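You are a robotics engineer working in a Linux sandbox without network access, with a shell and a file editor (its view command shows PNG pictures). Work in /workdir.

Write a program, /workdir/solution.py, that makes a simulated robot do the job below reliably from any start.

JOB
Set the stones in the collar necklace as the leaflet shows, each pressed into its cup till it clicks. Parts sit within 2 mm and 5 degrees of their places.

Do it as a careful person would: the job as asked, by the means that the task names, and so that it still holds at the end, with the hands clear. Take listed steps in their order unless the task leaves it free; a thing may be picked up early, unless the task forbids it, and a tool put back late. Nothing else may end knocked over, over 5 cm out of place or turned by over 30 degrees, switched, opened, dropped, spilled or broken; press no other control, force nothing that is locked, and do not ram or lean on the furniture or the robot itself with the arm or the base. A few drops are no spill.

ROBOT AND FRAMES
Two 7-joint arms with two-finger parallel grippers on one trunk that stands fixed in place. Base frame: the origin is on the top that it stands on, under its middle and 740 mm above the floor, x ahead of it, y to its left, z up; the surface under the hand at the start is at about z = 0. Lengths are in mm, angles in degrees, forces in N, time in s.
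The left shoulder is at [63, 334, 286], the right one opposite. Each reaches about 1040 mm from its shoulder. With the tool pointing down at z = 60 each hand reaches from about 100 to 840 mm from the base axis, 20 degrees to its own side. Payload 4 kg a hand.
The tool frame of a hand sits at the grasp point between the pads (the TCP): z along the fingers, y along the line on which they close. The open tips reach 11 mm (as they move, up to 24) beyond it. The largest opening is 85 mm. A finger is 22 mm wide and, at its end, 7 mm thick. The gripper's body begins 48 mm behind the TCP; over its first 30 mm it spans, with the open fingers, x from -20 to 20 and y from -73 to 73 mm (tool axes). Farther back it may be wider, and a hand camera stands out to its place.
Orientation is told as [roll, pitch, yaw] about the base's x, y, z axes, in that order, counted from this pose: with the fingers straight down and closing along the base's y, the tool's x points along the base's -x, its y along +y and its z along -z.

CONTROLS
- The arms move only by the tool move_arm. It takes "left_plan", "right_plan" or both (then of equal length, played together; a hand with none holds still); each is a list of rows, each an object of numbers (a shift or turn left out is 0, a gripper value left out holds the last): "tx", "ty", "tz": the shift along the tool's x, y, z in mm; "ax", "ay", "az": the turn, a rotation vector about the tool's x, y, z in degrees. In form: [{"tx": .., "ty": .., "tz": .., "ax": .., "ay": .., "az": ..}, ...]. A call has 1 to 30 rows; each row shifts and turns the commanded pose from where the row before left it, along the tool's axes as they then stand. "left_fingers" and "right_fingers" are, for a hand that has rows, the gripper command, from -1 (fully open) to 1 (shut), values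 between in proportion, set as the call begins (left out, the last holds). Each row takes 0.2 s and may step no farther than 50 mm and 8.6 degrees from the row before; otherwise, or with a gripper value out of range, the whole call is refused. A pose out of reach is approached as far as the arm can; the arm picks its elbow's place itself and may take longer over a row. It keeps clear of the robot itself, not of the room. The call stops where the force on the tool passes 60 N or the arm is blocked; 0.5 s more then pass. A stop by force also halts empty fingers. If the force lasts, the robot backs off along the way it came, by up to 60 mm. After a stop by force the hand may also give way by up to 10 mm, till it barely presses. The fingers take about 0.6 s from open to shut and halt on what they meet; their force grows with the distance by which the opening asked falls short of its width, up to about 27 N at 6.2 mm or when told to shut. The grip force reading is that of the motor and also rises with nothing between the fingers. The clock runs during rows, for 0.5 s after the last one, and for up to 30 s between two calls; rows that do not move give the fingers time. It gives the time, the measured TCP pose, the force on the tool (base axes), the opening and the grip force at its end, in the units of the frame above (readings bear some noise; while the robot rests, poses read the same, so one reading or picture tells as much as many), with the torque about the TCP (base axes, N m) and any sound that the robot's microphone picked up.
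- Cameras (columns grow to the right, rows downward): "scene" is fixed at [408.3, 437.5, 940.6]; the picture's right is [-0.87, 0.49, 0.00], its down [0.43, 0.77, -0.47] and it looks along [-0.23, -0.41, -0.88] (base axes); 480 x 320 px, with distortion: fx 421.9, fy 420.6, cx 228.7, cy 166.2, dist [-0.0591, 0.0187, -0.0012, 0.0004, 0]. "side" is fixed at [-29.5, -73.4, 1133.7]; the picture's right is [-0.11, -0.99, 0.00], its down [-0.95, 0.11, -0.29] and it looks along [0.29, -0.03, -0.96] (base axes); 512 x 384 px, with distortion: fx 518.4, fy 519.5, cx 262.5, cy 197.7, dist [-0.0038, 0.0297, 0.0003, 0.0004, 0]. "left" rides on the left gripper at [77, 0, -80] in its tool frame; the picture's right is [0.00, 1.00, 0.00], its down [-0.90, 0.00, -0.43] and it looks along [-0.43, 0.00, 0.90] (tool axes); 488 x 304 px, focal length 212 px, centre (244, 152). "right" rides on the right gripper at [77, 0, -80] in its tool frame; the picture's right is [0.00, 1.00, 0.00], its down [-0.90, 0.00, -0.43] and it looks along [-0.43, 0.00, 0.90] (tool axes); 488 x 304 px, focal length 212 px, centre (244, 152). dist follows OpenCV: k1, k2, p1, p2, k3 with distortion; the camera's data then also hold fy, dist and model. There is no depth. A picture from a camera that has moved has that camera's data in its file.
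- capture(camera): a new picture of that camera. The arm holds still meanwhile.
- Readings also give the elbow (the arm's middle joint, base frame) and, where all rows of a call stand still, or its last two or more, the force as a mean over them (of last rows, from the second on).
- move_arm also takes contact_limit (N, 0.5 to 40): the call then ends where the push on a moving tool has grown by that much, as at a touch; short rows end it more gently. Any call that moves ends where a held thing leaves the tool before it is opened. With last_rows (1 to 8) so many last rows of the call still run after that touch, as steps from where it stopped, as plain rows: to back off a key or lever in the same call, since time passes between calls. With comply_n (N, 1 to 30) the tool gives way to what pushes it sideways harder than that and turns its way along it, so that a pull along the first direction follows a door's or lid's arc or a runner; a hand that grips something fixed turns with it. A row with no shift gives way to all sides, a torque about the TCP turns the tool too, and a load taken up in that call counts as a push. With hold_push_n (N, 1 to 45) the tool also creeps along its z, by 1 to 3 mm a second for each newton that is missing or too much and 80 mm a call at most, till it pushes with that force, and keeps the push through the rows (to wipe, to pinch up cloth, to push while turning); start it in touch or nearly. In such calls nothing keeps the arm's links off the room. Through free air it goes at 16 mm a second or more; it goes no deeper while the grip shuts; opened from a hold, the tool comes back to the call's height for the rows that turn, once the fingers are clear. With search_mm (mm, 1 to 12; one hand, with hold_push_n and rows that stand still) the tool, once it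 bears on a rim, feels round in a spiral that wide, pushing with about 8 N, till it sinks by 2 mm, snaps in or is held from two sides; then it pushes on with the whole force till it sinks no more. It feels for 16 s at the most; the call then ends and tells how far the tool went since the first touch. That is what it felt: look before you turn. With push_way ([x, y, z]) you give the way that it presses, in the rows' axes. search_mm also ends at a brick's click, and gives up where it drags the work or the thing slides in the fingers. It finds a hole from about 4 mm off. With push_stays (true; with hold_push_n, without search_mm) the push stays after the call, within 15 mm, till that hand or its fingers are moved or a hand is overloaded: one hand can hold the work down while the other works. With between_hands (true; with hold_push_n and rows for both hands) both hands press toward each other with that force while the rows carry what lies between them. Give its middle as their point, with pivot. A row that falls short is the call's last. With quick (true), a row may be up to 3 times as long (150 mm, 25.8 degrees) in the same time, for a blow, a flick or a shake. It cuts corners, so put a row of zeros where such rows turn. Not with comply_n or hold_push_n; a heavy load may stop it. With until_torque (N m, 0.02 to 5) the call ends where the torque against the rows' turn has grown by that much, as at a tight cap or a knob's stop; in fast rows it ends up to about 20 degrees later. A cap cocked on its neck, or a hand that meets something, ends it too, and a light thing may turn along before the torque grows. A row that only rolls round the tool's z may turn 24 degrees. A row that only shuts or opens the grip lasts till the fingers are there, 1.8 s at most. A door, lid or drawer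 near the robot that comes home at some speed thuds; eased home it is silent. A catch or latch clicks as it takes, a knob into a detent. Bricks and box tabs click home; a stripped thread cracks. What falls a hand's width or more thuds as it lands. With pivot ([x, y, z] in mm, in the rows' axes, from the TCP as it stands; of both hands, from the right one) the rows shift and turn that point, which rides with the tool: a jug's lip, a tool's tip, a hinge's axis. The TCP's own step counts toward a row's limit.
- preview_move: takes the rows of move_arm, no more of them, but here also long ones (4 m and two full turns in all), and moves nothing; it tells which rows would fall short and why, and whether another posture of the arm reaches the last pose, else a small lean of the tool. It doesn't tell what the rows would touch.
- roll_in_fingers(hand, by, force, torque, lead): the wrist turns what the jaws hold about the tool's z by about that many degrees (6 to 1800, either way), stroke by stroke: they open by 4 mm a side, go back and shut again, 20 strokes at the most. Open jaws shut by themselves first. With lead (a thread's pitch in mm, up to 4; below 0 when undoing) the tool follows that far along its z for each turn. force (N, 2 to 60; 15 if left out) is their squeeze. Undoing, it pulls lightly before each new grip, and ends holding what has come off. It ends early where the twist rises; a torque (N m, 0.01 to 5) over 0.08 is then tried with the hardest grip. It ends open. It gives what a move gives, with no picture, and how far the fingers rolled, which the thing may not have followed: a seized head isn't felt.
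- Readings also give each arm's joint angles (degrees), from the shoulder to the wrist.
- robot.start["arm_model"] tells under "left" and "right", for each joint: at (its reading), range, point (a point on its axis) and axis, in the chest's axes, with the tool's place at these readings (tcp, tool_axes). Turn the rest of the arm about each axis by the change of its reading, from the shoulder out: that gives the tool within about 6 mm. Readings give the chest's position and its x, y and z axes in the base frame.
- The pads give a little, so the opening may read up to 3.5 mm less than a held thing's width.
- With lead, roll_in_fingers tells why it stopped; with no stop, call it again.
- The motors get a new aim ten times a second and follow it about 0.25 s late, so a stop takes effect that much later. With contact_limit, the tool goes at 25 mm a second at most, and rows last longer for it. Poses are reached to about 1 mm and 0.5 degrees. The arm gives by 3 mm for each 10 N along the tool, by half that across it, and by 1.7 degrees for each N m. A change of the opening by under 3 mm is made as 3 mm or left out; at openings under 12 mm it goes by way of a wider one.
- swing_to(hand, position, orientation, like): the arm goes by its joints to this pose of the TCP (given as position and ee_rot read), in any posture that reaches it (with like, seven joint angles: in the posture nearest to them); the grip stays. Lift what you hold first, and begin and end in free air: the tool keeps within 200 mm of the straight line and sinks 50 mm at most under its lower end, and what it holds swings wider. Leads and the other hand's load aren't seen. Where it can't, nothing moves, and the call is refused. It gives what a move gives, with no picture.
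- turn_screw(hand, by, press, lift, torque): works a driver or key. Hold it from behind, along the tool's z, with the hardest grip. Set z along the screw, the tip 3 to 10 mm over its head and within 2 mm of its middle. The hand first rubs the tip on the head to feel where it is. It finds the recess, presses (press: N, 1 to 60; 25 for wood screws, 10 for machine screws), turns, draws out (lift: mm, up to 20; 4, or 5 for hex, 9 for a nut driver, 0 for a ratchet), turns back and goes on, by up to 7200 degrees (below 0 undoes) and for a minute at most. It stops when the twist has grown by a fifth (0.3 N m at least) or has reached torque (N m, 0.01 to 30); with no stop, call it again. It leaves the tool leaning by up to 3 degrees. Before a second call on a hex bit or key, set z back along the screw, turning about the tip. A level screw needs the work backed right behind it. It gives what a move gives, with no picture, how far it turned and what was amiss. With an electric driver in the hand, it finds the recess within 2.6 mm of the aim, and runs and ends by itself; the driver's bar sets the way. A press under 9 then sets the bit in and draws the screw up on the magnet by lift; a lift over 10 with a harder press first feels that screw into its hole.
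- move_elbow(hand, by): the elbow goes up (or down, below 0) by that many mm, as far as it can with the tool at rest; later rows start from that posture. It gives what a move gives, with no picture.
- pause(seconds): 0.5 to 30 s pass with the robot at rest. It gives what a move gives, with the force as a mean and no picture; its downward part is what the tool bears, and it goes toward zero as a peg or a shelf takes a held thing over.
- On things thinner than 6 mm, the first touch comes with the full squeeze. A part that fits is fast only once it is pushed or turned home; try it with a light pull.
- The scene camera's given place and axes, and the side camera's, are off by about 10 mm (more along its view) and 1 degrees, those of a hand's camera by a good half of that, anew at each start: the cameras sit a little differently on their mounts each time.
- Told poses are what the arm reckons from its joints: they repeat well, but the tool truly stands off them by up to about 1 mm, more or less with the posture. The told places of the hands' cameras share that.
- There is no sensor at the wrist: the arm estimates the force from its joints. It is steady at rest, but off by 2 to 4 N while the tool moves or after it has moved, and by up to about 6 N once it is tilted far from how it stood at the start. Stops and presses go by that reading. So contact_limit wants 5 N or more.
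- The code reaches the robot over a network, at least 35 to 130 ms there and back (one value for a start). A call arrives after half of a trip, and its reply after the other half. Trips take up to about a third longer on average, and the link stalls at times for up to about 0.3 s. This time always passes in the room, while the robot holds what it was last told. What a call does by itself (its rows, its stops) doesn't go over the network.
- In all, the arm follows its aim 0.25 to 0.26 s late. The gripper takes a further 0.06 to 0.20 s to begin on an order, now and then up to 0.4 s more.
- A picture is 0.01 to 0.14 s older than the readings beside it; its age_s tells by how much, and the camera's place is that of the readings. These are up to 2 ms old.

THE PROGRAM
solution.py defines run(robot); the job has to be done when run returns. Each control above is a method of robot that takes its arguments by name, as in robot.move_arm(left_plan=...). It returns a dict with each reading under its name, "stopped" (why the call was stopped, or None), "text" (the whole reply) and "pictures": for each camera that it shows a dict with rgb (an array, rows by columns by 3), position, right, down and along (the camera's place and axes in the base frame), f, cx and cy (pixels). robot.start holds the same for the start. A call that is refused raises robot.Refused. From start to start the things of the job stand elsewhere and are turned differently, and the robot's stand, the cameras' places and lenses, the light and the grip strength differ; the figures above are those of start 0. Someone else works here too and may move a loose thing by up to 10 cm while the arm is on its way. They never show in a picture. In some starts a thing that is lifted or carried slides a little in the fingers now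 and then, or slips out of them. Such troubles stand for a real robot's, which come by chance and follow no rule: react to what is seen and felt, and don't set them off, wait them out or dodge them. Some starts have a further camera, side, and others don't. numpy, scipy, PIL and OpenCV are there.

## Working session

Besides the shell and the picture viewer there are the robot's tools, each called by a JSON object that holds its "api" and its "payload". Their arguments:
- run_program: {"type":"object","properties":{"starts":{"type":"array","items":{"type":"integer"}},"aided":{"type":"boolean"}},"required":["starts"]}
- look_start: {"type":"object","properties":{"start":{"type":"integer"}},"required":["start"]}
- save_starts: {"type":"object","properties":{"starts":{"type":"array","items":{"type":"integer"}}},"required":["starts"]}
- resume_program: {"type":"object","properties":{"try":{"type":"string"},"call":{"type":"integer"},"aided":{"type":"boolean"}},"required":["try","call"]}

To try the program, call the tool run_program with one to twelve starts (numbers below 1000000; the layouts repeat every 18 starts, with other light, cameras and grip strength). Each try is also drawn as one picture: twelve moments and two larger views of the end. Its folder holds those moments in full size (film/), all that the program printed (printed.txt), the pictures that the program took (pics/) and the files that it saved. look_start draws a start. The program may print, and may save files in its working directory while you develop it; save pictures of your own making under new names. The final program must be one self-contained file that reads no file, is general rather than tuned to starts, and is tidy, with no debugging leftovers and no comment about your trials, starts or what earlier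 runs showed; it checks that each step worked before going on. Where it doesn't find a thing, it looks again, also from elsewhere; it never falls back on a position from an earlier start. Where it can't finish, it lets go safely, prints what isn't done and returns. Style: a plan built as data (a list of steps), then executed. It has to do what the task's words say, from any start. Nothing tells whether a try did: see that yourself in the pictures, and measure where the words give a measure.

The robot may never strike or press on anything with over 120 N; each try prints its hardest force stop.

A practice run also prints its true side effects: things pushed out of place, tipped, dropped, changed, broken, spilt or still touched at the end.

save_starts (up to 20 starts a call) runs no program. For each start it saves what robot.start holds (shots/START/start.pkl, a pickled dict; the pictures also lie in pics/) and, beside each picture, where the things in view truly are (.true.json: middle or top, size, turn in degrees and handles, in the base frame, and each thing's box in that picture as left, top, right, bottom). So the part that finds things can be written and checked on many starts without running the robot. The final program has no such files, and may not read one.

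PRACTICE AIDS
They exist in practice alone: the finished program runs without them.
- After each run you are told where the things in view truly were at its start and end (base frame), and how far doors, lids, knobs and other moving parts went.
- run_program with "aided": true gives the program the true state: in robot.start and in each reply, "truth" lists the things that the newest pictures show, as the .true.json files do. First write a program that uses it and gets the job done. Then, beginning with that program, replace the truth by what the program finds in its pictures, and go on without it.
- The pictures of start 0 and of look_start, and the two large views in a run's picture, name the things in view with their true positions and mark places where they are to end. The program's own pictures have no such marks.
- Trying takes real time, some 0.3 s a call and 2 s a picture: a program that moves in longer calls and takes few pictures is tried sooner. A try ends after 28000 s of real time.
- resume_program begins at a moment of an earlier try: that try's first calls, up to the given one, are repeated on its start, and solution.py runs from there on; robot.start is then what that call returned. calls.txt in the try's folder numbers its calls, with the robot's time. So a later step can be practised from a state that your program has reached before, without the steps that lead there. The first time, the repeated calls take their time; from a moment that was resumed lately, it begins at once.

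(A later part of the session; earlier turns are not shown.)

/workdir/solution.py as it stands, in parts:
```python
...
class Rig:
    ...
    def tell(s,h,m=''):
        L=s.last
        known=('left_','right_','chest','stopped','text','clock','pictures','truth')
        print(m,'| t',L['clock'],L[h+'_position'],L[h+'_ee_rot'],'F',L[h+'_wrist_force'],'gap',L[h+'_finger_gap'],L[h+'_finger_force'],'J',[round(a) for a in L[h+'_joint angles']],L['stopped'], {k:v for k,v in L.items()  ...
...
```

View /workdir/dev/a.png

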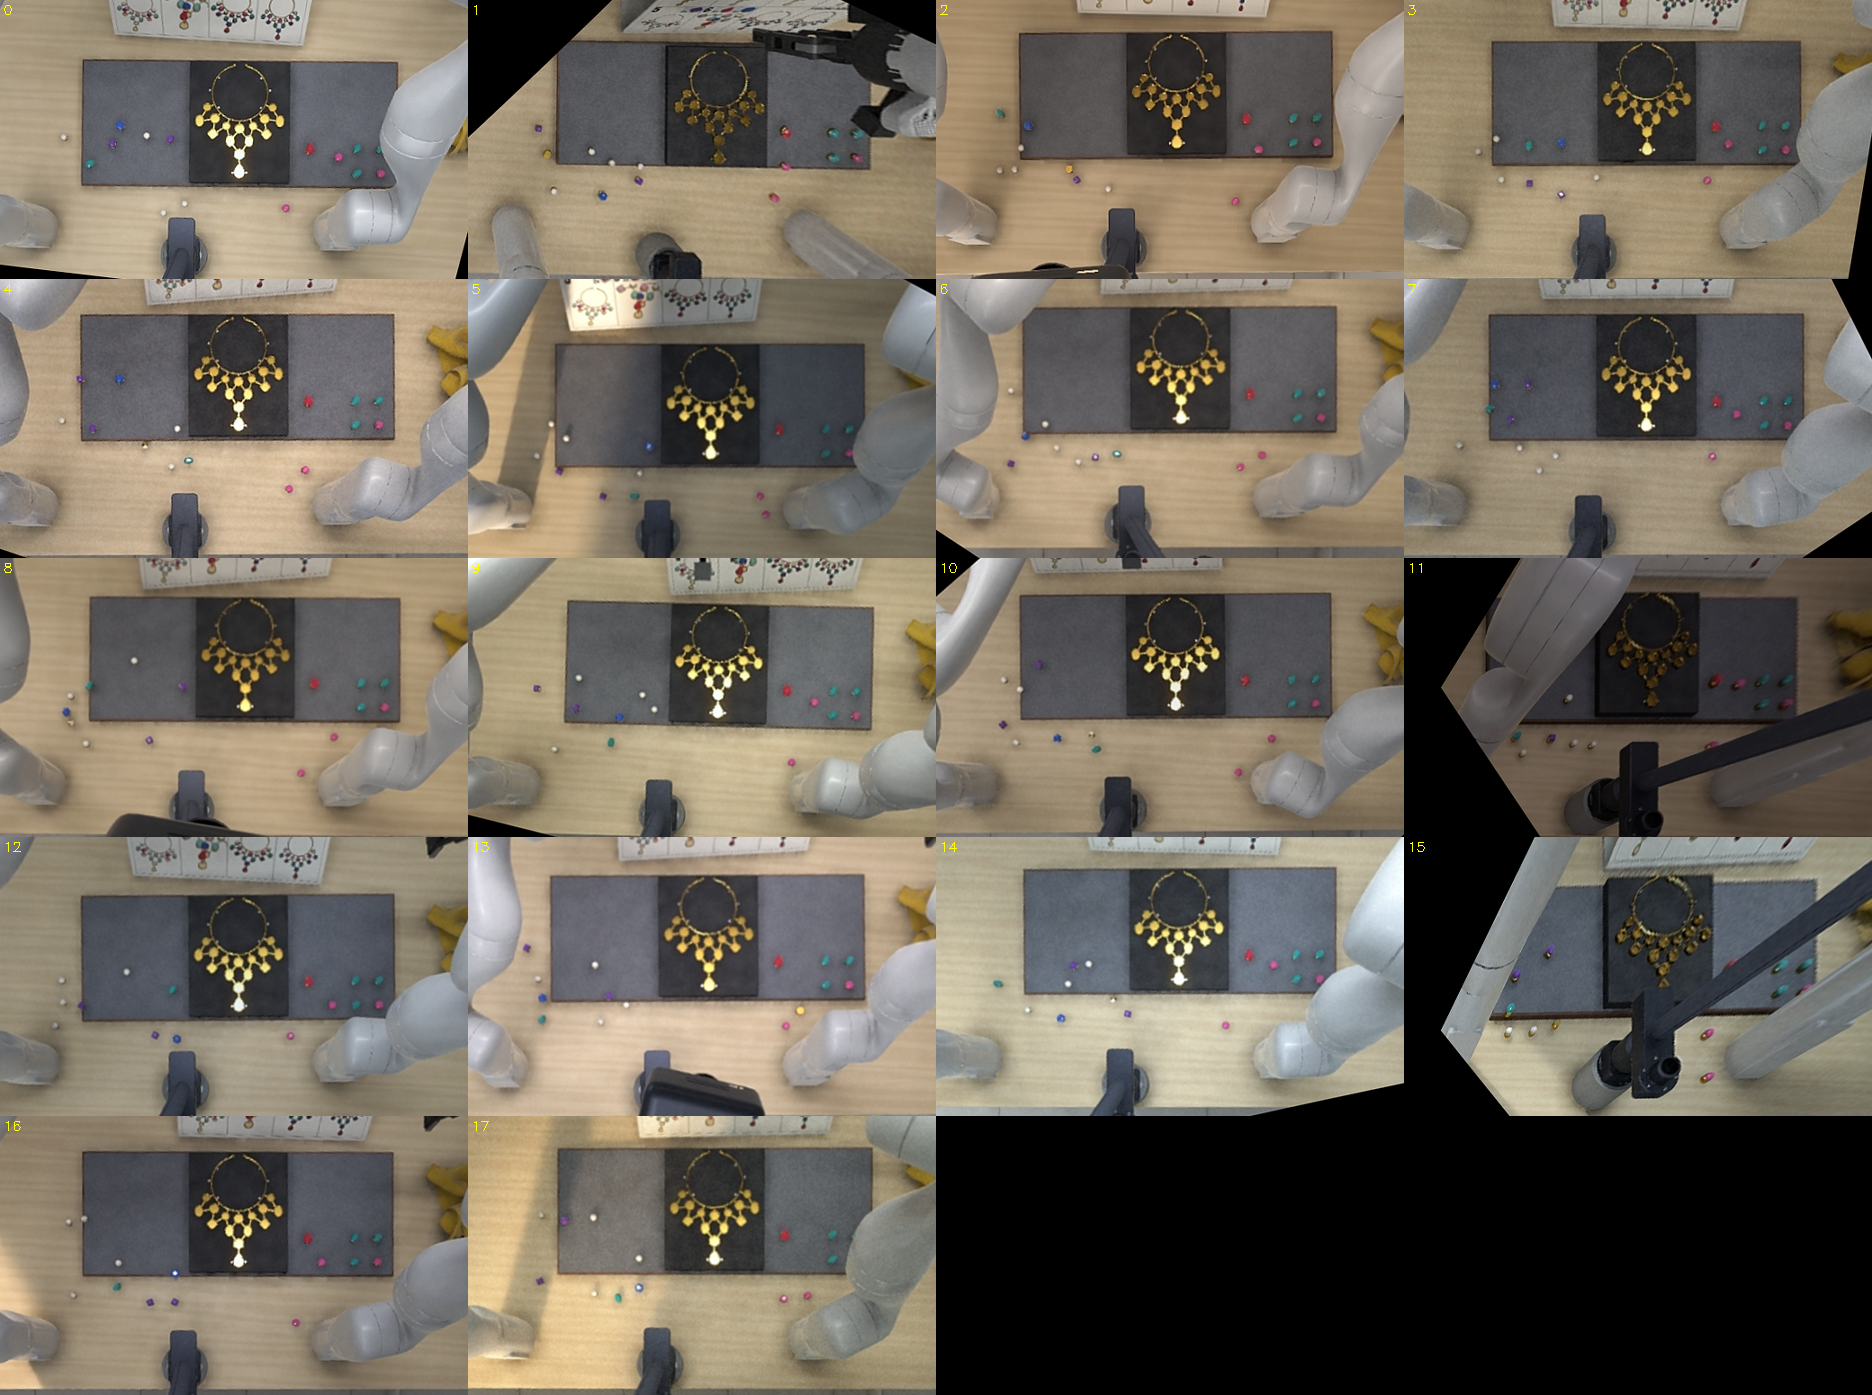

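```bash
cd /workdir; mkdir -p dev/parts; cat > dev/parts/a_head.py <<'E'
"""Set the stones in the collar necklace, in the order of the leaflet.

Each hand calibrates its camera on the necklace.  The stones are then found, turned gem up where
they lie otherwise, carried to their cups, seated, and pressed with the shut fingertips till they
snap in.  Lengths are in mm, angles in degrees, forces in N.
"""
import itertools
from dataclasses import dataclass, field

import cv2
import numpy as np
from scipy.ndimage import map_coordinates
from scipy.optimize import least_squares
from scipy.spatial import ConvexHull
from scipy.spatial.transform import Rotation

# ------------------------------------------------------------------------------------------------
# The plan and the parts
# ------------------------------------------------------------------------------------------------

# The leaflet's steps: (step, kind of stone, its cup's place along and across the necklace's axis,
# from the middle of the neck ring).
PLAN = [
    (2, "pearl", 69.3, 29.2), (2, "pearl", 69.3, -29.2),
    (2, "pearl", 28.8, 71.2), (2, "pearl", 28.8, -71.2),
    (3, "round", 75.0, 0.0), (3, "round", 53.1, 54.1), (3, "round", 53.1, -54.1),
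    (4, "oval", 102.0, 20.4), (4, "oval", 102.0, -20.4),
    (4, "oval", 58.4, 87.6), (4, "oval", 58.4, -87.6),
    (5, "square", 86.8, 58.2), (5, "square", 86.8, -58.2),
    (6, "teardrop", 167.0, 0.0), (6, "hexagon", 131.0, 0.0),
]

TABLE_Z, MAT_Z, PAD_Z, RIM_Z = 0.0, 10.0, 22.0, 27.0
SEATED_Z, HOME_Z = 25.3, 24.0         # a stone's underside, loose in its cup and snapped in
MAT_BOX = (-68.0, 191.0, -347.0, 337.0)   # extents along and across the necklace's axis
PAD_BOX = (-64.0, 186.0, -104.0, 104.0)
RING_RADIUS = 58.0
RIM_WIDTH = 1.95                      # from a stone's outline to the outside of its cup
STONE_HEIGHT, BAND_TOP, CHAMFER = 12.0, 6.6, 0.7


def polygon(half_length, half_width, corners):
    angles = np.arange(corners) * 2 * np.pi / corners
    return np.column_stack([half_length * np.cos(angles), half_width * np.sin(angles)])


# The outlines of the stones as they sit in the necklace, counterclockwise.
OUTLINES = {
    "pearl": polygon(7, 7, 12),
    "round": polygon(9, 9, 12),
    "oval": polygon(11, 7.5, 12),
    "square": np.array([(9.2, 1.4), (1.4, 9.2), (-1.4, 9.2), (-9.2, 1.4),
                        (-9.2, -1.4), (-1.4, -9.2), (1.4, -9.2), (9.2, -1.4)]),
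    "hexagon": polygon(10.5, 10.5, 6),
    "teardrop": np.array([(14, 0), (12.66, 5), (9, 8.66), (4, 10), (-1, 8.66), (-8.8, 4.2),
                          (-13.3, 0), (-8.8, -4.2), (-1, -8.66), (4, -10), (9, -8.66), (12.66, -5)]),
}
SYMMETRY = {"pearl": 30, "round": 30, "oval": 180, "square": 90, "hexagon": 60, "teardrop": 360}


class Trouble(Exception):
    """A step did not work; the caller looks again and tries anew."""


# ------------------------------------------------------------------------------------------------
# Geometry
# ------------------------------------------------------------------------------------------------

UP = np.array([0.0, 0.0, 1.0])
FINGERS_DOWN = np.diag([-1.0, 1.0, -1.0])


def unit(vector):
    return vector / np.linalg.norm(vector, axis=-1, keepdims=True)


def turn(rotation_vector):
    return Rotation.from_rotvec(np.array(rotation_vector, float), degrees=True).as_matrix()


def turn_vector(matrix):
    return Rotation.from_matrix(matrix).as_rotvec(degrees=True)


def about_z(angle):
    cos, sin = np.cos(np.radians(angle)), np.sin(np.radians(angle))
    return np.array([[cos, -sin, 0], [sin, cos, 0], [0, 0, 1.0]])


def bearing(vector):
    return float(np.degrees(np.arctan2(vector[1], vector[0])))


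def heading(angle):
    return about_z(angle)[:, 0]


def wrap(angle, period=360.0):
    return (angle + period / 2) % period - period / 2


def angle_between(a, b):
    return float(np.degrees(np.arctan2(np.linalg.norm(np.cross(a, b)), np.dot(a, b))))


@dataclass
class Pose:
    p: np.ndarray
    R: np.ndarray

    def __call__(self, points):
        return np.asarray(points, float) @ self.R.T + self.p

    def local(self, points):
        return (np.asarray(points, float) - self.p) @ self.R

    def __matmul__(self, other):
        return Pose(self(other.p), self.R @ other.R)

    def inverse(self):
        return Pose(-self.p @ self.R, self.R.T)

    def shifted(self, shift):
        return Pose(self.p + shift, self.R)

    def at_height(self, z):
        return Pose(np.array([self.p[0], self.p[1], z]), self.R)

    @property
    def tilt(self):
        return angle_between(self.R[:, 2], UP)


def tool_pose(point, yaw, pitch=0.0):
    """The tool pointing down; a positive pitch lifts the camera's side, about the closing line."""
    return Pose(np.array(point, float), about_z(yaw) @ turn([0, pitch, 0]) @ FINGERS_DOWN)


def yaw_and_lean(rotation):
    """Split a tool orientation into a turn about the vertical and the lean that follows it."""
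    whole = rotation @ FINGERS_DOWN
    yaw = float(np.degrees(np.arctan2(whole[1, 0] - whole[0, 1], whole[0, 0] + whole[1, 1])))
    return yaw, turn_vector(about_z(-yaw) @ whole)


def with_z(points, z):
    points = np.asarray(points, float)
    return np.concatenate([points, np.full(points.shape[:-1] + (1,), float(z))], axis=-1)


def edge_normals(outline):
    along = unit(np.roll(outline, -1, axis=0) - outline)
    return np.column_stack([along[:, 1], -along[:, 0]])


def grown(outline, by):
    after = edge_normals(outline)
    before = np.roll(after, 1, axis=0)
    return outline + by * (before + after) / (1 + (before * after).sum(axis=1, keepdims=True))


def along_outline(outline, count):
    """Evenly spaced points of an outline, with their outward normals."""
    edges = np.roll(outline, -1, axis=0) - outline
    lengths = np.linalg.norm(edges, axis=1)
    starts = np.concatenate([[0], np.cumsum(lengths)])
    way = (np.arange(count) + 0.5) * starts[-1] / count
    edge = np.searchsorted(starts, way) - 1
    points = outline[edge] + edges[edge] * ((way - starts[edge]) / lengths[edge])[:, None]
    return points, edge_normals(outline)[edge]


def box_corners(xs, ys, zs):
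    return np.array(list(itertools.product(xs, ys, zs)), float)


E
cat > dev/parts/b_hand.py <<'E'
# ------------------------------------------------------------------------------------------------
# Hands and their cameras
# ------------------------------------------------------------------------------------------------

FULL_OPENING, PAD_HALF_WIDTH, PAD_THICKNESS = 85.0, 11.0, 7.0
CAMERA_IN_TOOL = np.array([77.0, 0.0, -80.0])
UPPER_ARM, FOREARM, WRIST_TO_TCP = 421.0, 314.5, 310.0
PARK_RADIUS, PARK_Z = 295.0, 300.0


def tip_reach(opening):
    """How far the fingertips stand beyond the TCP; the fingers swing on links of 57 mm."""
    return 24.4 - 57 + float(np.sqrt(57 ** 2 - (opening / 2 - 5.5) ** 2))


def finger_solids(opening):
    """The corners of the convex pieces of both fingers, in the tool frame."""
    tip, inner = tip_reach(opening), opening / 2
    pieces = [
        box_corners((-11, 11), (inner, inner + PAD_THICKNESS), (tip - 38, tip)),
        box_corners((-8, 8), (inner + 6, inner + 15), (tip - 45, tip - 6)),
        np.vstack([box_corners((-15, 15), (inner + 1, inner + 24), (tip - 38, tip - 48)),
                   box_corners((-21, 21), (4, 50 + 0.32 * opening), (-52,))]),
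    ]
    return [piece * [1, side, 1] for piece in pieces for side in (1, -1)]


def sample(image, pixels):
    """Bilinear values of an image at (column, row) places."""
    flat = np.ascontiguousarray(pixels.reshape(-1, pixels.shape[-2], 2), np.float32)
    values = cv2.remap(image, flat, None, cv2.INTER_LINEAR, borderMode=cv2.BORDER_CONSTANT)
    return values.reshape(pixels.shape[:-1] + image.shape[2:])


def fill_hull(image, pixels, value):
    hull = cv2.convexHull(np.round(np.clip(pixels, -4000, 4000) * 16).astype(np.int32))
    cv2.fillConvexPoly(image, hull, value, shift=4)


class View:
    """A picture of a hand's camera, with the tool's pose and opening at that time."""

    def __init__(self, hand, picture):
        self.hand, self.rgb = hand, picture["rgb"]
        self.focal = picture["f"]
        self.middle = np.array([picture["cx"], picture["cy"]]) - 0.5
        axes = np.column_stack([picture["right"], picture["down"], picture["along"]])
        self.told = Pose(np.array(picture["position"], float), turn(turn_vector(axes)))
        self.told_tool, self.opening = hand.told, hand.opening
        self.refresh()

    def refresh(self):
        """Apply the hand's present calibration, and mark what the fingers leave in sight."""
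        self.camera = self.camera_with(self.hand.mount).shifted(-self.hand.bias)
        self.tool = self.told_tool.shifted(-self.hand.bias)
        hidden = np.zeros(self.rgb.shape[:2], np.uint8)
        for solid in finger_solids(self.opening):
            fill_hull(hidden, self.pixels(self.tool(solid)), 1)
        self.free = 1.0 - cv2.dilate(hidden, np.ones((3, 3), np.uint8)).astype(np.float32)

    def camera_with(self, mount):
        return self.told @ Pose(mount[:3], turn(mount[3:]))

    def pixels(self, points, camera=None):
        local = (camera or self.camera).local(points)
        return local[..., :2] / np.maximum(local[..., 2:], 1.0) * self.focal + self.middle

    def rays(self, pixels):
        return with_z((np.asarray(pixels, float) - self.middle) / self.focal, 1) @ self.camera.R.T

    def on_level(self, pixels, z):
        rays = self.rays(pixels)
        return self.camera.p + rays * (z - self.camera.p[2]) / np.minimum(rays[..., 2:], -1e-3)

    def scale_at(self, point):
        """Pixels to the mm at a point."""
        return self.focal / max(self.camera.local(point)[2], 1.0)

    def shows(self, point, radius=0.0):
        around = point + with_z(polygon(radius, radius, 8), 0)
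        return bool(sample(self.free, self.pixels(np.vstack([around, point]))).min() > 0.5)


class Hand:
    """One arm with its gripper and camera.  Poses are in the frame in which the board was measured."""

    def __init__(self, robot, side):
        self.robot, self.side = robot, side
        self.outward = 1 if side == "left" else -1
        model = robot.start["arm_model"][side]
        chest = np.array(robot.start["chest position"], float)
        self.shoulder = chest + [model["point"][0][0], model["point"][0][1], model["point"][1][2]]
        self.roll_sign = np.sign(model["axis"][6][2])
        self.mount = np.zeros(6)    # the camera's shift and turn from where it is told to be
        self.bias = np.zeros(3)     # told position less true position
        self.calibrated = self.parked = False
        self.sounds = []
        self.read(robot.start)
        self.aim = self.told

    def read(self, reply):
        angles = reply[self.side + "_ee_rot"]
        self.told = Pose(np.array(reply[self.side + "_position"], float),
                         Rotation.from_euler("xyz", angles, degrees=True).as_matrix() @ FINGERS_DOWN)
        self.force = np.array(reply[self.side + "_wrist_force"], float)
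        self.opening = reply[self.side + "_finger_gap"]
        self.joints = reply[self.side + "_joint angles"]
        if reply.get("heard"):
            self.sounds.append(str(reply["heard"]))

    @property
    def pose(self):
        return self.told.shifted(-self.bias)

    @property
    def goal(self):
        """The commanded pose, from which the next rows start."""
        return self.aim.shifted(-self.bias)

    def look(self):
        return View(self, self.robot.capture(camera=self.side)["pictures"][self.side])

    def rows(self, poses, step=45.0, angle=8.0):
        """The rows that lead through these poses, each with the commanded pose at its end."""
        rows, at = [], self.aim
        for pose in poses:
            shift = pose.p + self.bias - at.p
            spin = turn_vector(at.R.T @ pose.R)
            if np.linalg.norm(spin) < 0.02:
                spin = np.zeros(3)
            count = int(np.ceil(max(np.linalg.norm(shift) / step, np.linalg.norm(spin) / angle, 1)))
            for _ in range(count):
                values = np.concatenate([shift @ at.R, spin]) / count
                at = Pose(at.p + shift / count, at.R @ turn(spin / count))
                rows.append((dict(zip(("tx", "ty", "tz", "ax", "ay", "az"), values.tolist())), at))
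        return rows

    def move(self, *poses, step=45.0, opening=None, contact=None):
        """Go through the poses.  With a contact limit, tell whether the tool touched something."""
        rows = self.rows(poses, step)
        options = {} if contact is None else {"contact_limit": contact}
        if opening is not None:
            options[self.side + "_fingers"] = float(1 - 2 * opening / FULL_OPENING)
        for first in range(0, len(rows), 30):
            part = rows[first:first + 30]
            reply = self.robot.move_arm(**{self.side + "_plan": [row for row, _ in part]}, **options)
            self.read(reply)
            self.aim = part[-1][1]
            short = [text for key, text in reply.items() if "out of reach" in key]
            if reply["stopped"] or short:
                if contact is not None and "as much as was asked" in (reply["stopped"] or ""):
                    way = unit(part[-1][1].p - part[0][1].p + 1e-6 * UP)
                    self.aim = self.aim.shifted(way * ((self.told.p - self.aim.p) @ way))
                    return True
                self.aim = self.told
                raise Trouble(reply["stopped"] or f"the {self.side} arm fell short: {short[0]}")
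        return False

    def grip(self, opening):
        self.move(self.goal, opening=opening)

    def lower_to(self, z, contact=6.0):
        return self.move(self.goal.at_height(z), step=2.0, contact=contact)

    def polar(self, pose):
        """Radius and bearing from the shoulder, height, yaw against that bearing, and lean."""
        offset = pose.p - self.shoulder
        yaw, lean = yaw_and_lean(pose.R)
        return np.array([np.hypot(*offset[:2]), bearing(offset), pose.p[2],
                         (yaw - bearing(offset)) % 360, *lean])

    def from_polar(self, values):
        radius, direction, z, twist = values[:4]
        point = with_z((self.shoulder + radius * heading(direction))[:2], z)
        return Pose(point, about_z(direction + twist) @ turn(values[4:]) @ FINGERS_DOWN)

    def route(self, *poses):
        """A way round the shoulder through the poses that keeps the last joint off its ends."""
        at = self.polar(self.goal)
        by_joint = 180 + self.roll_sign * self.joints[6]
        if np.linalg.norm(at[4:]) < 15:
            at[3] = by_joint + wrap(at[3] - by_joint)
        way = []
        for pose in poses:
            to = self.polar(pose)
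            change = to - at
            arc = np.radians(abs(change[1])) * max(at[0], to[0])
            angle = np.hypot(change[1] + change[3], np.linalg.norm(change[4:]))
            count = int(np.ceil(max(np.hypot(arc, np.hypot(change[0], change[2])) / 42, angle / 7.5, 1)))
            way += [self.from_polar(at + change * i / count) for i in range(1, count + 1)]
            at = to
        return way

    def can_follow(self, way):
        """Ask the robot whether the arm gets along this way."""
        keep = np.unique(np.linspace(0, len(way) - 1, min(len(way), 24)).round().astype(int))
        rows = self.rows([way[i] for i in keep], step=1000.0, angle=180.0)
        reply = self.robot.preview_move(**{self.side + "_plan": [row for row, _ in rows]})
        return not any("fall short" in key for key in reply)

    def strain(self, pose):
        """How awkward a pose is with the elbow up: 0 is easy, from 1 on it is out of reach."""
        to_wrist = pose.p - WRIST_TO_TCP * pose.R[:, 2] - self.shoulder
        span = np.linalg.norm(to_wrist)
        if not 250 < span < 725:
            return 2.0
        pitch_axis = unit(np.cross(UP, to_wrist))
        drop = np.arccos((span ** 2 + FOREARM ** 2 - UPPER_ARM ** 2) / (2 * span * FOREARM))
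        forearm = turn(pitch_axis * np.degrees(drop)) @ to_wrist / span
        bend_axis = unit(np.cross(forearm, pose.R[:, 2]))
        bend = angle_between(forearm, pose.R[:, 2])
        swivel = angle_between(bend_axis, pitch_axis)
        roll = angle_between(bend_axis, -pose.R[:, 1])
        return max(0.0, (290 - span) / 40, (span - 680) / 45, (25 - bend) / 18, (bend - 95) / 17,
                   (swivel - 80) / 40, (roll - 120) / 35)

    def beside_shoulder(self, direction):
        twist = 90 if self.polar(self.goal)[3] < 180 else 270
        return self.from_polar(np.array([PARK_RADIUS, self.outward * direction, PARK_Z, twist, 0, 0, 0]))

    def park(self):
        """Fold the arm away to the rear, where the other arm has room beside its base."""
        if not self.parked:
            self.move(*self.route(self.beside_shoulder(0), self.beside_shoulder(140)), opening=0)
            self.parked = True

    def unpark(self):
        if self.parked:
            self.parked = False
            self.move(*self.route(self.beside_shoulder(0)))


E
cat > dev/parts/c_necklace.py <<'E'
# ------------------------------------------------------------------------------------------------
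# Seeing the necklace
# ------------------------------------------------------------------------------------------------

CUP_OUTLINES = {kind: grown(outline, RIM_WIDTH) for kind, outline in OUTLINES.items()}


@dataclass(eq=False)
class Cup:
    step: int
    kind: str
    place: np.ndarray       # in the board's frame, at the height of the rim
    filled: bool = False


def board_pose(x, y, yaw):
    """The board's frame: under the middle of the neck ring, x toward the pendant."""
    return Pose(np.array([x, y, 0.0]), about_z(yaw))


def brightness(view):
    return cv2.GaussianBlur(view.rgb.astype(np.float32) @ np.float32([0.7, 0.3, 0]), (0, 0), 0.5)


def level_grid(xs, ys, z):
    return with_z(np.stack(np.meshgrid(xs, ys, indexing="ij"), axis=-1), z)


def match_necklace(view, cups, around, reach, yaws, scales=(1.0,)):
    """Slide the pattern of the cups over the rectified picture; the best match and its score."""
    cell, corner = 2.0, np.array([10.0, -100.0])
    pattern = np.zeros((86 * 4, 101 * 4), np.uint8)
    for cup in cups:
        fill_hull(pattern, ((CUP_OUTLINES[cup.kind] + cup.place[:2] - corner) / cell * 4 + 1.5)[:, ::-1], 255)
    pattern = cv2.resize(pattern, (101, 86), interpolation=cv2.INTER_AREA).astype(np.float32)
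    pattern = cv2.GaussianBlur(pattern, (0, 0), 0.8)
    image = np.sqrt(brightness(view))
    image = np.where(view.free > 0.5, image, np.percentile(image, 10)).astype(np.float32)
    centre = corner + np.array(pattern.shape) * cell / 2
    xs, ys = (np.arange(-reach, size * cell + reach, cell) for size in pattern.shape)
    best = (-1.0, None, 1.0)
    for yaw, scale in itertools.product(yaws, scales):
        frame = Pose(with_z(around[:2], 0), about_z(yaw))
        grid = level_grid((xs + corner[0] - centre[0]) * scale, (ys + corner[1] - centre[1]) * scale, RIM_Z)
        flat = cv2.GaussianBlur(sample(image, view.pixels(frame(grid))), (0, 0), 0.6)
        _, score, _, (column, row) = cv2.minMaxLoc(cv2.matchTemplate(flat, pattern, cv2.TM_CCOEFF_NORMED))
        if score > best[0]:
            origin = frame(with_z((np.array([xs[row], ys[column]]) - centre) * scale, 0))
            best = (score, board_pose(origin[0], origin[1], yaw), scale)
    return best


def measure_cup(view, image, board, kind, place, reach=2.0):
    """Fit a cup's bright rim near its expected place; the cup's middle, or None."""
    points, normals = along_outline(CUP_OUTLINES[kind], 48)
    design = np.column_stack([normals, np.ones(len(normals))])
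    fit = np.zeros(3)       # shift along and across, and swelling by glare
    for span in (reach, 1.3, 1.0):
        offsets = np.arange(-span - 0.4, span + 0.41, 0.1)
        line = (points + place[:2] + fit[:2])[:, None] + normals[:, None] * (offsets + fit[2])[:, None]
        pixels = view.pixels(board(with_z(line, RIM_Z)))
        profile = sample(image, pixels)
        fall = profile[:, :-8] - profile[:, 8:]
        peak = fall.argmax(axis=1)
        seen = (sample(view.free, pixels).min(axis=1) > 0.5) & (fall.max(axis=1) > 4)
        seen &= (peak > 0) & (peak < fall.shape[1] - 1)
        if seen.mean() < 0.6:
            return None
        found, weights = offsets[4:-4][peak], seen.astype(float)
        for _ in range(8):
            change = np.linalg.lstsq(design * weights[:, None], found * weights, rcond=None)[0]
            misses = found - design @ change
            weights = seen / np.sqrt(1 + (misses / 0.25) ** 2)
        fit += change
    if (seen & (abs(misses) < 0.5)).mean() < 0.62 or abs(fit[2]) > 0.8:
        return None
    return board(place + [fit[0], fit[1], 0])


def sight_cups(view, board, cups, scale=1.0, reach=2.0):
    """The empty cups that a picture shows, as pairs of cup and pixel."""
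    image, sightings = brightness(view), []
    for cup in cups:
        middle = measure_cup(view, image, board, cup.kind, cup.place * [scale, scale, 1], reach)
        if middle is not None:
            sightings.append((cup, view.pixels(middle)))
    return sightings


def adjust(sighted, board):
    """The camera's mount and the board's pose that best explain the cups in several pictures."""
    def misses(values):
        pose, parts = board_pose(*values[6:9]), [values[:6] / [6, 6, 10, 1, 1, 1]]
        for (view, sightings), error in zip(sighted, values[9:].reshape(-1, 6)):
            camera = view.camera_with(values[:6]).shifted(-view.hand.bias) @ Pose(error[:3], turn(error[3:]))
            pixels = view.pixels(pose([cup.place for cup, _ in sightings]), camera)
            parts += [(pixels - [pixel for _, pixel in sightings]).ravel() / 0.15,
                      error / [0.25, 0.25, 0.25, 0.04, 0.04, 0.04]]
        return np.concatenate(parts)

    start = np.concatenate([sighted[0][0].hand.mount, board.p[:2], [bearing(board.R[:, 0])],
                            np.zeros(6 * len(sighted))])
    result = least_squares(misses, start, loss="soft_l1", f_scale=2.0, max_nfev=40)
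    return result.x[:6], board_pose(*result.x[6:9]), float(np.median(abs(result.fun)))


E
cat > dev/collect1.py <<'E'
import pickle, time
def run(robot):
    log=[]; out=dict(log=log,hands={})
    hands={s:Hand(robot,s) for s in ('left','right')}
    cups=[Cup(st,k,np.array([u,v,RIM_Z])) for st,k,u,v in PLAN]
    truth=[robot.start['truth']]
    def look(h,tag):
        r=robot.capture(camera=h.side); truth[0]=r['truth']
        log.append(dict(tag=tag,side=h.side,pic=r['pictures'][h.side],told=(h.told.p,h.told.R),opening=h.opening,truth=r['truth'],joints=h.joints))
        return View(h,r['pictures'][h.side])
    def calibrate(h,board):
        t=time.process_time()
        if board is None:
            h.move(*h.route(tool_pose([330,-80,260],180)),opening=85)
            v=look(h,'find')
            sc,board,s=match_necklace(v,cups,np.array([260,-80.]),160,np.arange(0,360,5))
            print('match',sc,board.p,bearing(board.R[:,0]),time.process_time()-t)
        sighted=[]
        tw=(60,130,200,280)
        if h.polar(h.goal)[3]>180: tw=tw[::-1]
        for twist in tw:
            mid=board([95,0,0]); yaw=bearing(mid-h.shoulder)+twist
            pose=tool_pose(with_z((mid+heading(yaw)*20)[:2],125),yaw)
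            h.move(*h.route(pose),opening=85)
            v=look(h,'cal')
            y0=bearing(board.R[:,0])
            sc,b,s=match_necklace(v,cups,board([96,0,0]),24,y0+np.arange(-4,5,1.),(1.,) if sighted else np.arange(.9,1.11,.02))
            sg=sight_cups(v,b,cups,s,3.)
            sighted.append((v,sg))
            h.mount,board,q=adjust(sighted,board)
            for v,_ in sighted: v.refresh()
            print(h.side,round(sc,2),round(s,2),len(sg),h.mount.round(2),board.p.round(2),round(bearing(board.R[:,0]),2),round(q,2),'strain',round(h.strain(pose),2),h.joints,round(time.process_time()-t,1))
        yaw=bearing(board.p-h.shoulder)+180
        h.move(*h.route(tool_pose(with_z(board.p[:2],70),yaw)),opening=0)
        h.move(h.goal.at_height(51),step=15); h.lower_to(42,5)
        h.bias[2]=h.pose.p[2]-PAD_Z-tip_reach(0); print('touch',h.told.p,h.force,h.bias)
        h.move(h.goal.at_height(90))
        sighted=[(v,sight_cups(v,board,cups)) for v,_ in sighted]
        h.mount,board,q=adjust(sighted,board)
        print('final',[len(s) for _,s in sighted],h.mount.round(2),board.p.round(2),round(bearing(board.R[:,0]),2),round(q,2))
        out['hands'][h.side]=(h.mount,h.bias,board.p,board.R)
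        return board
    def visit(h,todo):
        left=[]
        for t in todo:
            t=min([u for u in truth[0] if u['name']==t['name']] or [t],key=lambda u:np.linalg.norm(np.subtract(u['centre'],t['centre'])))
            c=np.array(t['centre']); done=0
            odd=t['tilt']>3
            for back,pref in ((10,0),(60,70),(10,180))[:3 if odd else 2]:
                opts=[]
                tw0=h.polar(h.goal)[3]
                for tw in range(50,320,20):
                    yaw=bearing(c-h.shoulder)+tw
                    pose=tool_pose(with_z((c+heading(yaw)*back)[:2],66),yaw)
                    cam=pose(CAMERA_IN_TOOL)
                    d=min(min(np.hypot(*(q[:2]-o))-r for o,r in (((0,0),75),((60,0),70),((60,330),70),((60,-330),70))) for q in (cam,pose.p))
                    if h.strain(pose)<1 and d>25: opts.append((abs(abs(tw-tw0)-pref),tw,pose))
                for _,_,pose in sorted(opts,key=lambda o:o[:2])[:2]:
                    z=66 if min(pose.p[0],h.goal.p[0])>190 or np.linalg.norm(pose.p-h.goal.p)<30 else 200
                    via=[] if z==66 else [h.goal.at_height(z),pose.at_height(z)]
                    way=h.route(*via,pose)
                    if h.can_follow(way):
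                        h.move(*way,opening=40); look(h,('close',t['name'],tuple(c))); done+=1; break
                    else: print('no way',t['name'],c)
            if not done: left.append(t)
        return left
    try:
        L,R=hands['left'],hands['right']
        R.park(); print(R.joints)
        board=calibrate(L,None)
        for p in ([330,100],[330,-330],[200,-230],[200,90]):
            L.move(*L.route(L.goal.at_height(200),tool_pose([*p,200],180)),opening=85); look(L,'survey')
        st=sorted([t for t in truth[0] if 'stone' in t['name']],key=lambda t:-t['centre'][1])
        rest=visit(L,st)
        L.move(L.goal.at_height(220)); L.park(); print(L.joints); R.unpark()
        calibrate(R,board)
        print('left over',visit(R,rest[::-1]))
    finally:
        pickle.dump(out,open('log.pkl','wb'))
E
cat dev/parts/[abc]_*.py dev/collect1.py > solution.py
cat > dev/t4.py <<'E'
import pickle,numpy as np
exec(''.join(open(f).read() for f in ['dev/parts/a_head.py','dev/parts/b_hand.py']))
class Rb: start=pickle.load(open('shots/0/start.pkl','rb'))
h=Hand(Rb,'left')
L=pickle.load(open('runs/005_start0/log.pkl','rb'))
for l in L[:17]:
    h.read(l['reading']);print(h.polar(h.pose).round(0),h.joints,round(h.strain(h.pose),2))
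h=Hand(Rb,'right');print(h.polar(h.pose).round(0),h.joints,h.strain(h.pose),h.shoulder)
E
python3 dev/t4.py
```

```text
[517. -60.  83.  60.  -0.  25.   0.] [41.3, 53.8, -15.0, 71.6, -8.0, 71.5, 131.9] 0.57
[507. -62.  80.  62.  -0.  -0.   0.] [58.8, 41.3, -5.3, 91.6, 4.7, 47.2, 113.9] 0.0
[518. -60.  63.  60.   0.  25.   0.] [41.8, 55.5, -14.7, 71.9, -7.6, 69.5, 131.9] 0.57
[539. -63.  82.  23.   0.  25.   0.] [51.4, 63.6, -19.2, 50.0, 7.3, 91.4, 154.7] 1.23
[480. -60.  83. 105.   0.  25.  -0.] [35.7, 40.7, -11.9, 101.3, -26.3, 41.9, 110.3] 0.0
[451. -62.  83. 153.  -0.  25.   0.] [38.2, 31.8, -18.7, 125.4, -52.9, 6.2, 89.2] 0.55
[471. -63.  80. 153.   0.   0.  -0.] [79.9, 39.1, 25.9, 100.2, -23.0, 46.0, 47.6] 0.0
[451. -62.  62. 152.  -0.  25.  -0.] [33.7, 36.4, -24.9, 125.6, -53.9, 0.7, 92.1] 0.56
[450. -67.  83. 202.   0.  25.  -0.] [51.7, 34.2, -32.3, 126.3, -90.0, -30.0, 65.2] 0.69
[476. -70.  82. 250.  -0.  25.   0.] [66.0, 43.0, -30.4, 104.0, -121.0, -55.7, 47.7] 0.0
[485. -68.  81. 248.  -0.   0.  -0.] [41.0, 48.1, -45.4, 95.4, -139.2, -54.5, 78.3] 0.0
[476. -70.  62. 250.   0.  25.   0.] [67.2, 44.8, -28.4, 105.2, -118.6, -52.9, 44.3] 0.01
[514. -70.  83. 295.  -0.  25.   0.] [69.7, 53.9, -23.7, 74.6, -141.6, -77.0, 31.4] 0.48
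[539. -67.  83. 337.   0.  25.   0.] [64.6, 63.6, -19.5, 50.1, -157.1, -93.7, 8.7] 1.23
[520. -66.  81. 336.  -0.  -0.  -0.] [49.4, 45.9, -28.5, 88.6, -154.4, -51.8, 3.7] 1.02
[539. -67.  61. 337.   0.  25.  -0.] [63.2, 65.6, -23.2, 51.0, -153.9, -91.9, 6.7] 1.24
[487. -61. 150. 125.  -0.   0.  -0.] [28.1, 87.5, -117.3, 90.7, -92.9, -117.3, 175.1] 0.0
[490. -24. 281.  24.   0.   0.   0.] [0.6, 29.3, 41.8, 78.5, -19.4, 79.4, -139.0] 1.0183476942175373 [  60.1 -329.9  285.9]
```

```bash
cd /workdir; ls; ls dev dev/parts runs; cat dev/parts/a_head.py
```

```text
dev
pics
runs
shots
solution.py
start0
dev:
a.png
b.png
base.py
c.png
collect1.py
e1.py
e2.py
e3.py
e4.py
m_left0.png
m_left1.png
m_right0.png
m_right1.png
m_scene0.png
m_scene1.png
m_side0.png
m_side1.png
mont.py
neck1.pkl
neck1.py
parts
show.py
t1.py
t2.py
t3.py
t4.py
truths.py

dev/parts:
a_head.py
b_hand.py
c_necklace.py

runs:
002_start1
004_start0
005_start0
006_start0
007_start0
"""Set the stones in the collar necklace, in the order of the leaflet.

Each hand calibrates its camera on the necklace.  The stones are then found, turned gem up where
they lie otherwise, carried to their cups, seated, and pressed with the shut fingertips till they
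snap in.  Lengths are in mm, angles in degrees, forces in N.
"""
import itertools
from dataclasses import dataclass, field

import cv2
import numpy as np
from scipy.ndimage import map_coordinates
from scipy.optimize import least_squares
from scipy.spatial import ConvexHull
from scipy.spatial.transform import Rotation

# ------------------------------------------------------------------------------------------------
# The plan and the parts
# ------------------------------------------------------------------------------------------------

# The leaflet's steps: (step, kind of stone, its cup's place along and across the necklace's axis,
# from the middle of the neck ring).
PLAN = [
    (2, "pearl", 69.3, 29.2), (2, "pearl", 69.3, -29.2),
    (2, "pearl", 28.8, 71.2), (2, "pearl", 28.8, -71.2),
    (3, "round", 75.0, 0.0), (3, "round", 53.1, 54.1), (3, "round", 53.1, -54.1),
    (4, "oval", 102.0, 20.4), (4, "oval", 102.0, -20.4),
    (4, "oval", 58.4, 87.6), (4, "oval", 58.4, -87.6),
    (5, "square", 86.8, 58.2), (5, "square", 86.8, -58.2),
    (6, "teardrop", 167.0, 0.0), (6, "hexagon", 131.0, 0.0),
]

TABLE_Z, MAT_Z, PAD_Z, RIM_Z = 0.0, 10.0, 22.0, 27.0
SEATED_Z, HOME_Z = 25.3, 24.0         # a stone's underside, loose in its cup and snapped in
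MAT_BOX = (-68.0, 191.0, -347.0, 337.0)   # extents along and across the necklace's axis
PAD_BOX = (-64.0, 186.0, -104.0, 104.0)
RING_RADIUS = 58.0
RIM_WIDTH = 1.95                      # from a stone's outline to the outside of its cup
STONE_HEIGHT, BAND_TOP, CHAMFER = 12.0, 6.6, 0.7


def polygon(half_length, half_width, corners):
    angles = np.arange(corners) * 2 * np.pi / corners
    return np.column_stack([half_length * np.cos(angles), half_width * np.sin(angles)])


# The outlines of the stones as they sit in the necklace, counterclockwise.
OUTLINES = {
    "pearl": polygon(7, 7, 12),
    "round": polygon(9, 9, 12),
    "oval": polygon(11, 7.5, 12),
    "square": np.array([(9.2, 1.4), (1.4, 9.2), (-1.4, 9.2), (-9.2, 1.4),
                        (-9.2, -1.4), (-1.4, -9.2), (1.4, -9.2), (9.2, -1.4)]),
    "hexagon": polygon(10.5, 10.5, 6),
    "teardrop": np.array([(14, 0), (12.66, 5), (9, 8.66), (4, 10), (-1, 8.66), (-8.8, 4.2),
                          (-13.3, 0), (-8.8, -4.2), (-1, -8.66), (4, -10), (9, -8.66), (12.66, -5)]),
}
SYMMETRY = {"pearl": 30, "round": 30, "oval": 180, "square": 90, "hexagon": 60, "teardrop": 360}


class Trouble(Exception):
    """A step did not work; the caller looks again and tries anew."""


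# ------------------------------------------------------------------------------------------------
# Geometry
# ------------------------------------------------------------------------------------------------

UP = np.array([0.0, 0.0, 1.0])
FINGERS_DOWN = np.diag([-1.0, 1.0, -1.0])


def unit(vector):
    return vector / np.linalg.norm(vector, axis=-1, keepdims=True)


def turn(rotation_vector):
    return Rotation.from_rotvec(np.array(rotation_vector, float), degrees=True).as_matrix()


def turn_vector(matrix):
    return Rotation.from_matrix(matrix).as_rotvec(degrees=True)


def about_z(angle):
    cos, sin = np.cos(np.radians(angle)), np.sin(np.radians(angle))
    return np.array([[cos, -sin, 0], [sin, cos, 0], [0, 0, 1.0]])


def bearing(vector):
    return float(np.degrees(np.arctan2(vector[1], vector[0])))


def heading(angle):
    return about_z(angle)[:, 0]


def wrap(angle, period=360.0):
    return (angle + period / 2) % period - period / 2


def angle_between(a, b):
    return float(np.degrees(np.arctan2(np.linalg.norm(np.cross(a, b)), np.dot(a, b))))


@dataclass
class Pose:
    p: np.ndarray
    R: np.ndarray

    def __call__(self, points):
        return np.asarray(points, float) @ self.R.T + self.p

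    def local(self, points):
        return (np.asarray(points, float) - self.p) @ self.R

    def __matmul__(self, other):
        return Pose(self(other.p), self.R @ other.R)

    def inverse(self):
        return Pose(-self.p @ self.R, self.R.T)

    def shifted(self, shift):
        return Pose(self.p + shift, self.R)

    def at_height(self, z):
        return Pose(np.array([self.p[0], self.p[1], z]), self.R)

    @property
    def tilt(self):
        return angle_between(self.R[:, 2], UP)


def tool_pose(point, yaw, pitch=0.0):
    """The tool pointing down; a positive pitch lifts the camera's side, about the closing line."""
    return Pose(np.array(point, float), about_z(yaw) @ turn([0, pitch, 0]) @ FINGERS_DOWN)


def yaw_and_lean(rotation):
    """Split a tool orientation into a turn about the vertical and the lean that follows it."""
    whole = rotation @ FINGERS_DOWN
    yaw = float(np.degrees(np.arctan2(whole[1, 0] - whole[0, 1], whole[0, 0] + whole[1, 1])))
    return yaw, turn_vector(about_z(-yaw) @ whole)


def with_z(points, z):
    points = np.asarray(points, float)
    return np.concatenate([points, np.full(points.shape[:-1] + (1,), float(z))], axis=-1)


def edge_normals(outline):
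    along = unit(np.roll(outline, -1, axis=0) - outline)
    return np.column_stack([along[:, 1], -along[:, 0]])


def grown(outline, by):
    after = edge_normals(outline)
    before = np.roll(after, 1, axis=0)
    return outline + by * (before + after) / (1 + (before * after).sum(axis=1, keepdims=True))


def along_outline(outline, count):
    """Evenly spaced points of an outline, with their outward normals."""
    edges = np.roll(outline, -1, axis=0) - outline
    lengths = np.linalg.norm(edges, axis=1)
    starts = np.concatenate([[0], np.cumsum(lengths)])
    way = (np.arange(count) + 0.5) * starts[-1] / count
    edge = np.searchsorted(starts, way) - 1
    points = outline[edge] + edges[edge] * ((way - starts[edge]) / lengths[edge])[:, None]
    return points, edge_normals(outline)[edge]


def box_corners(xs, ys, zs):
    return np.array(list(itertools.product(xs, ys, zs)), float)
```

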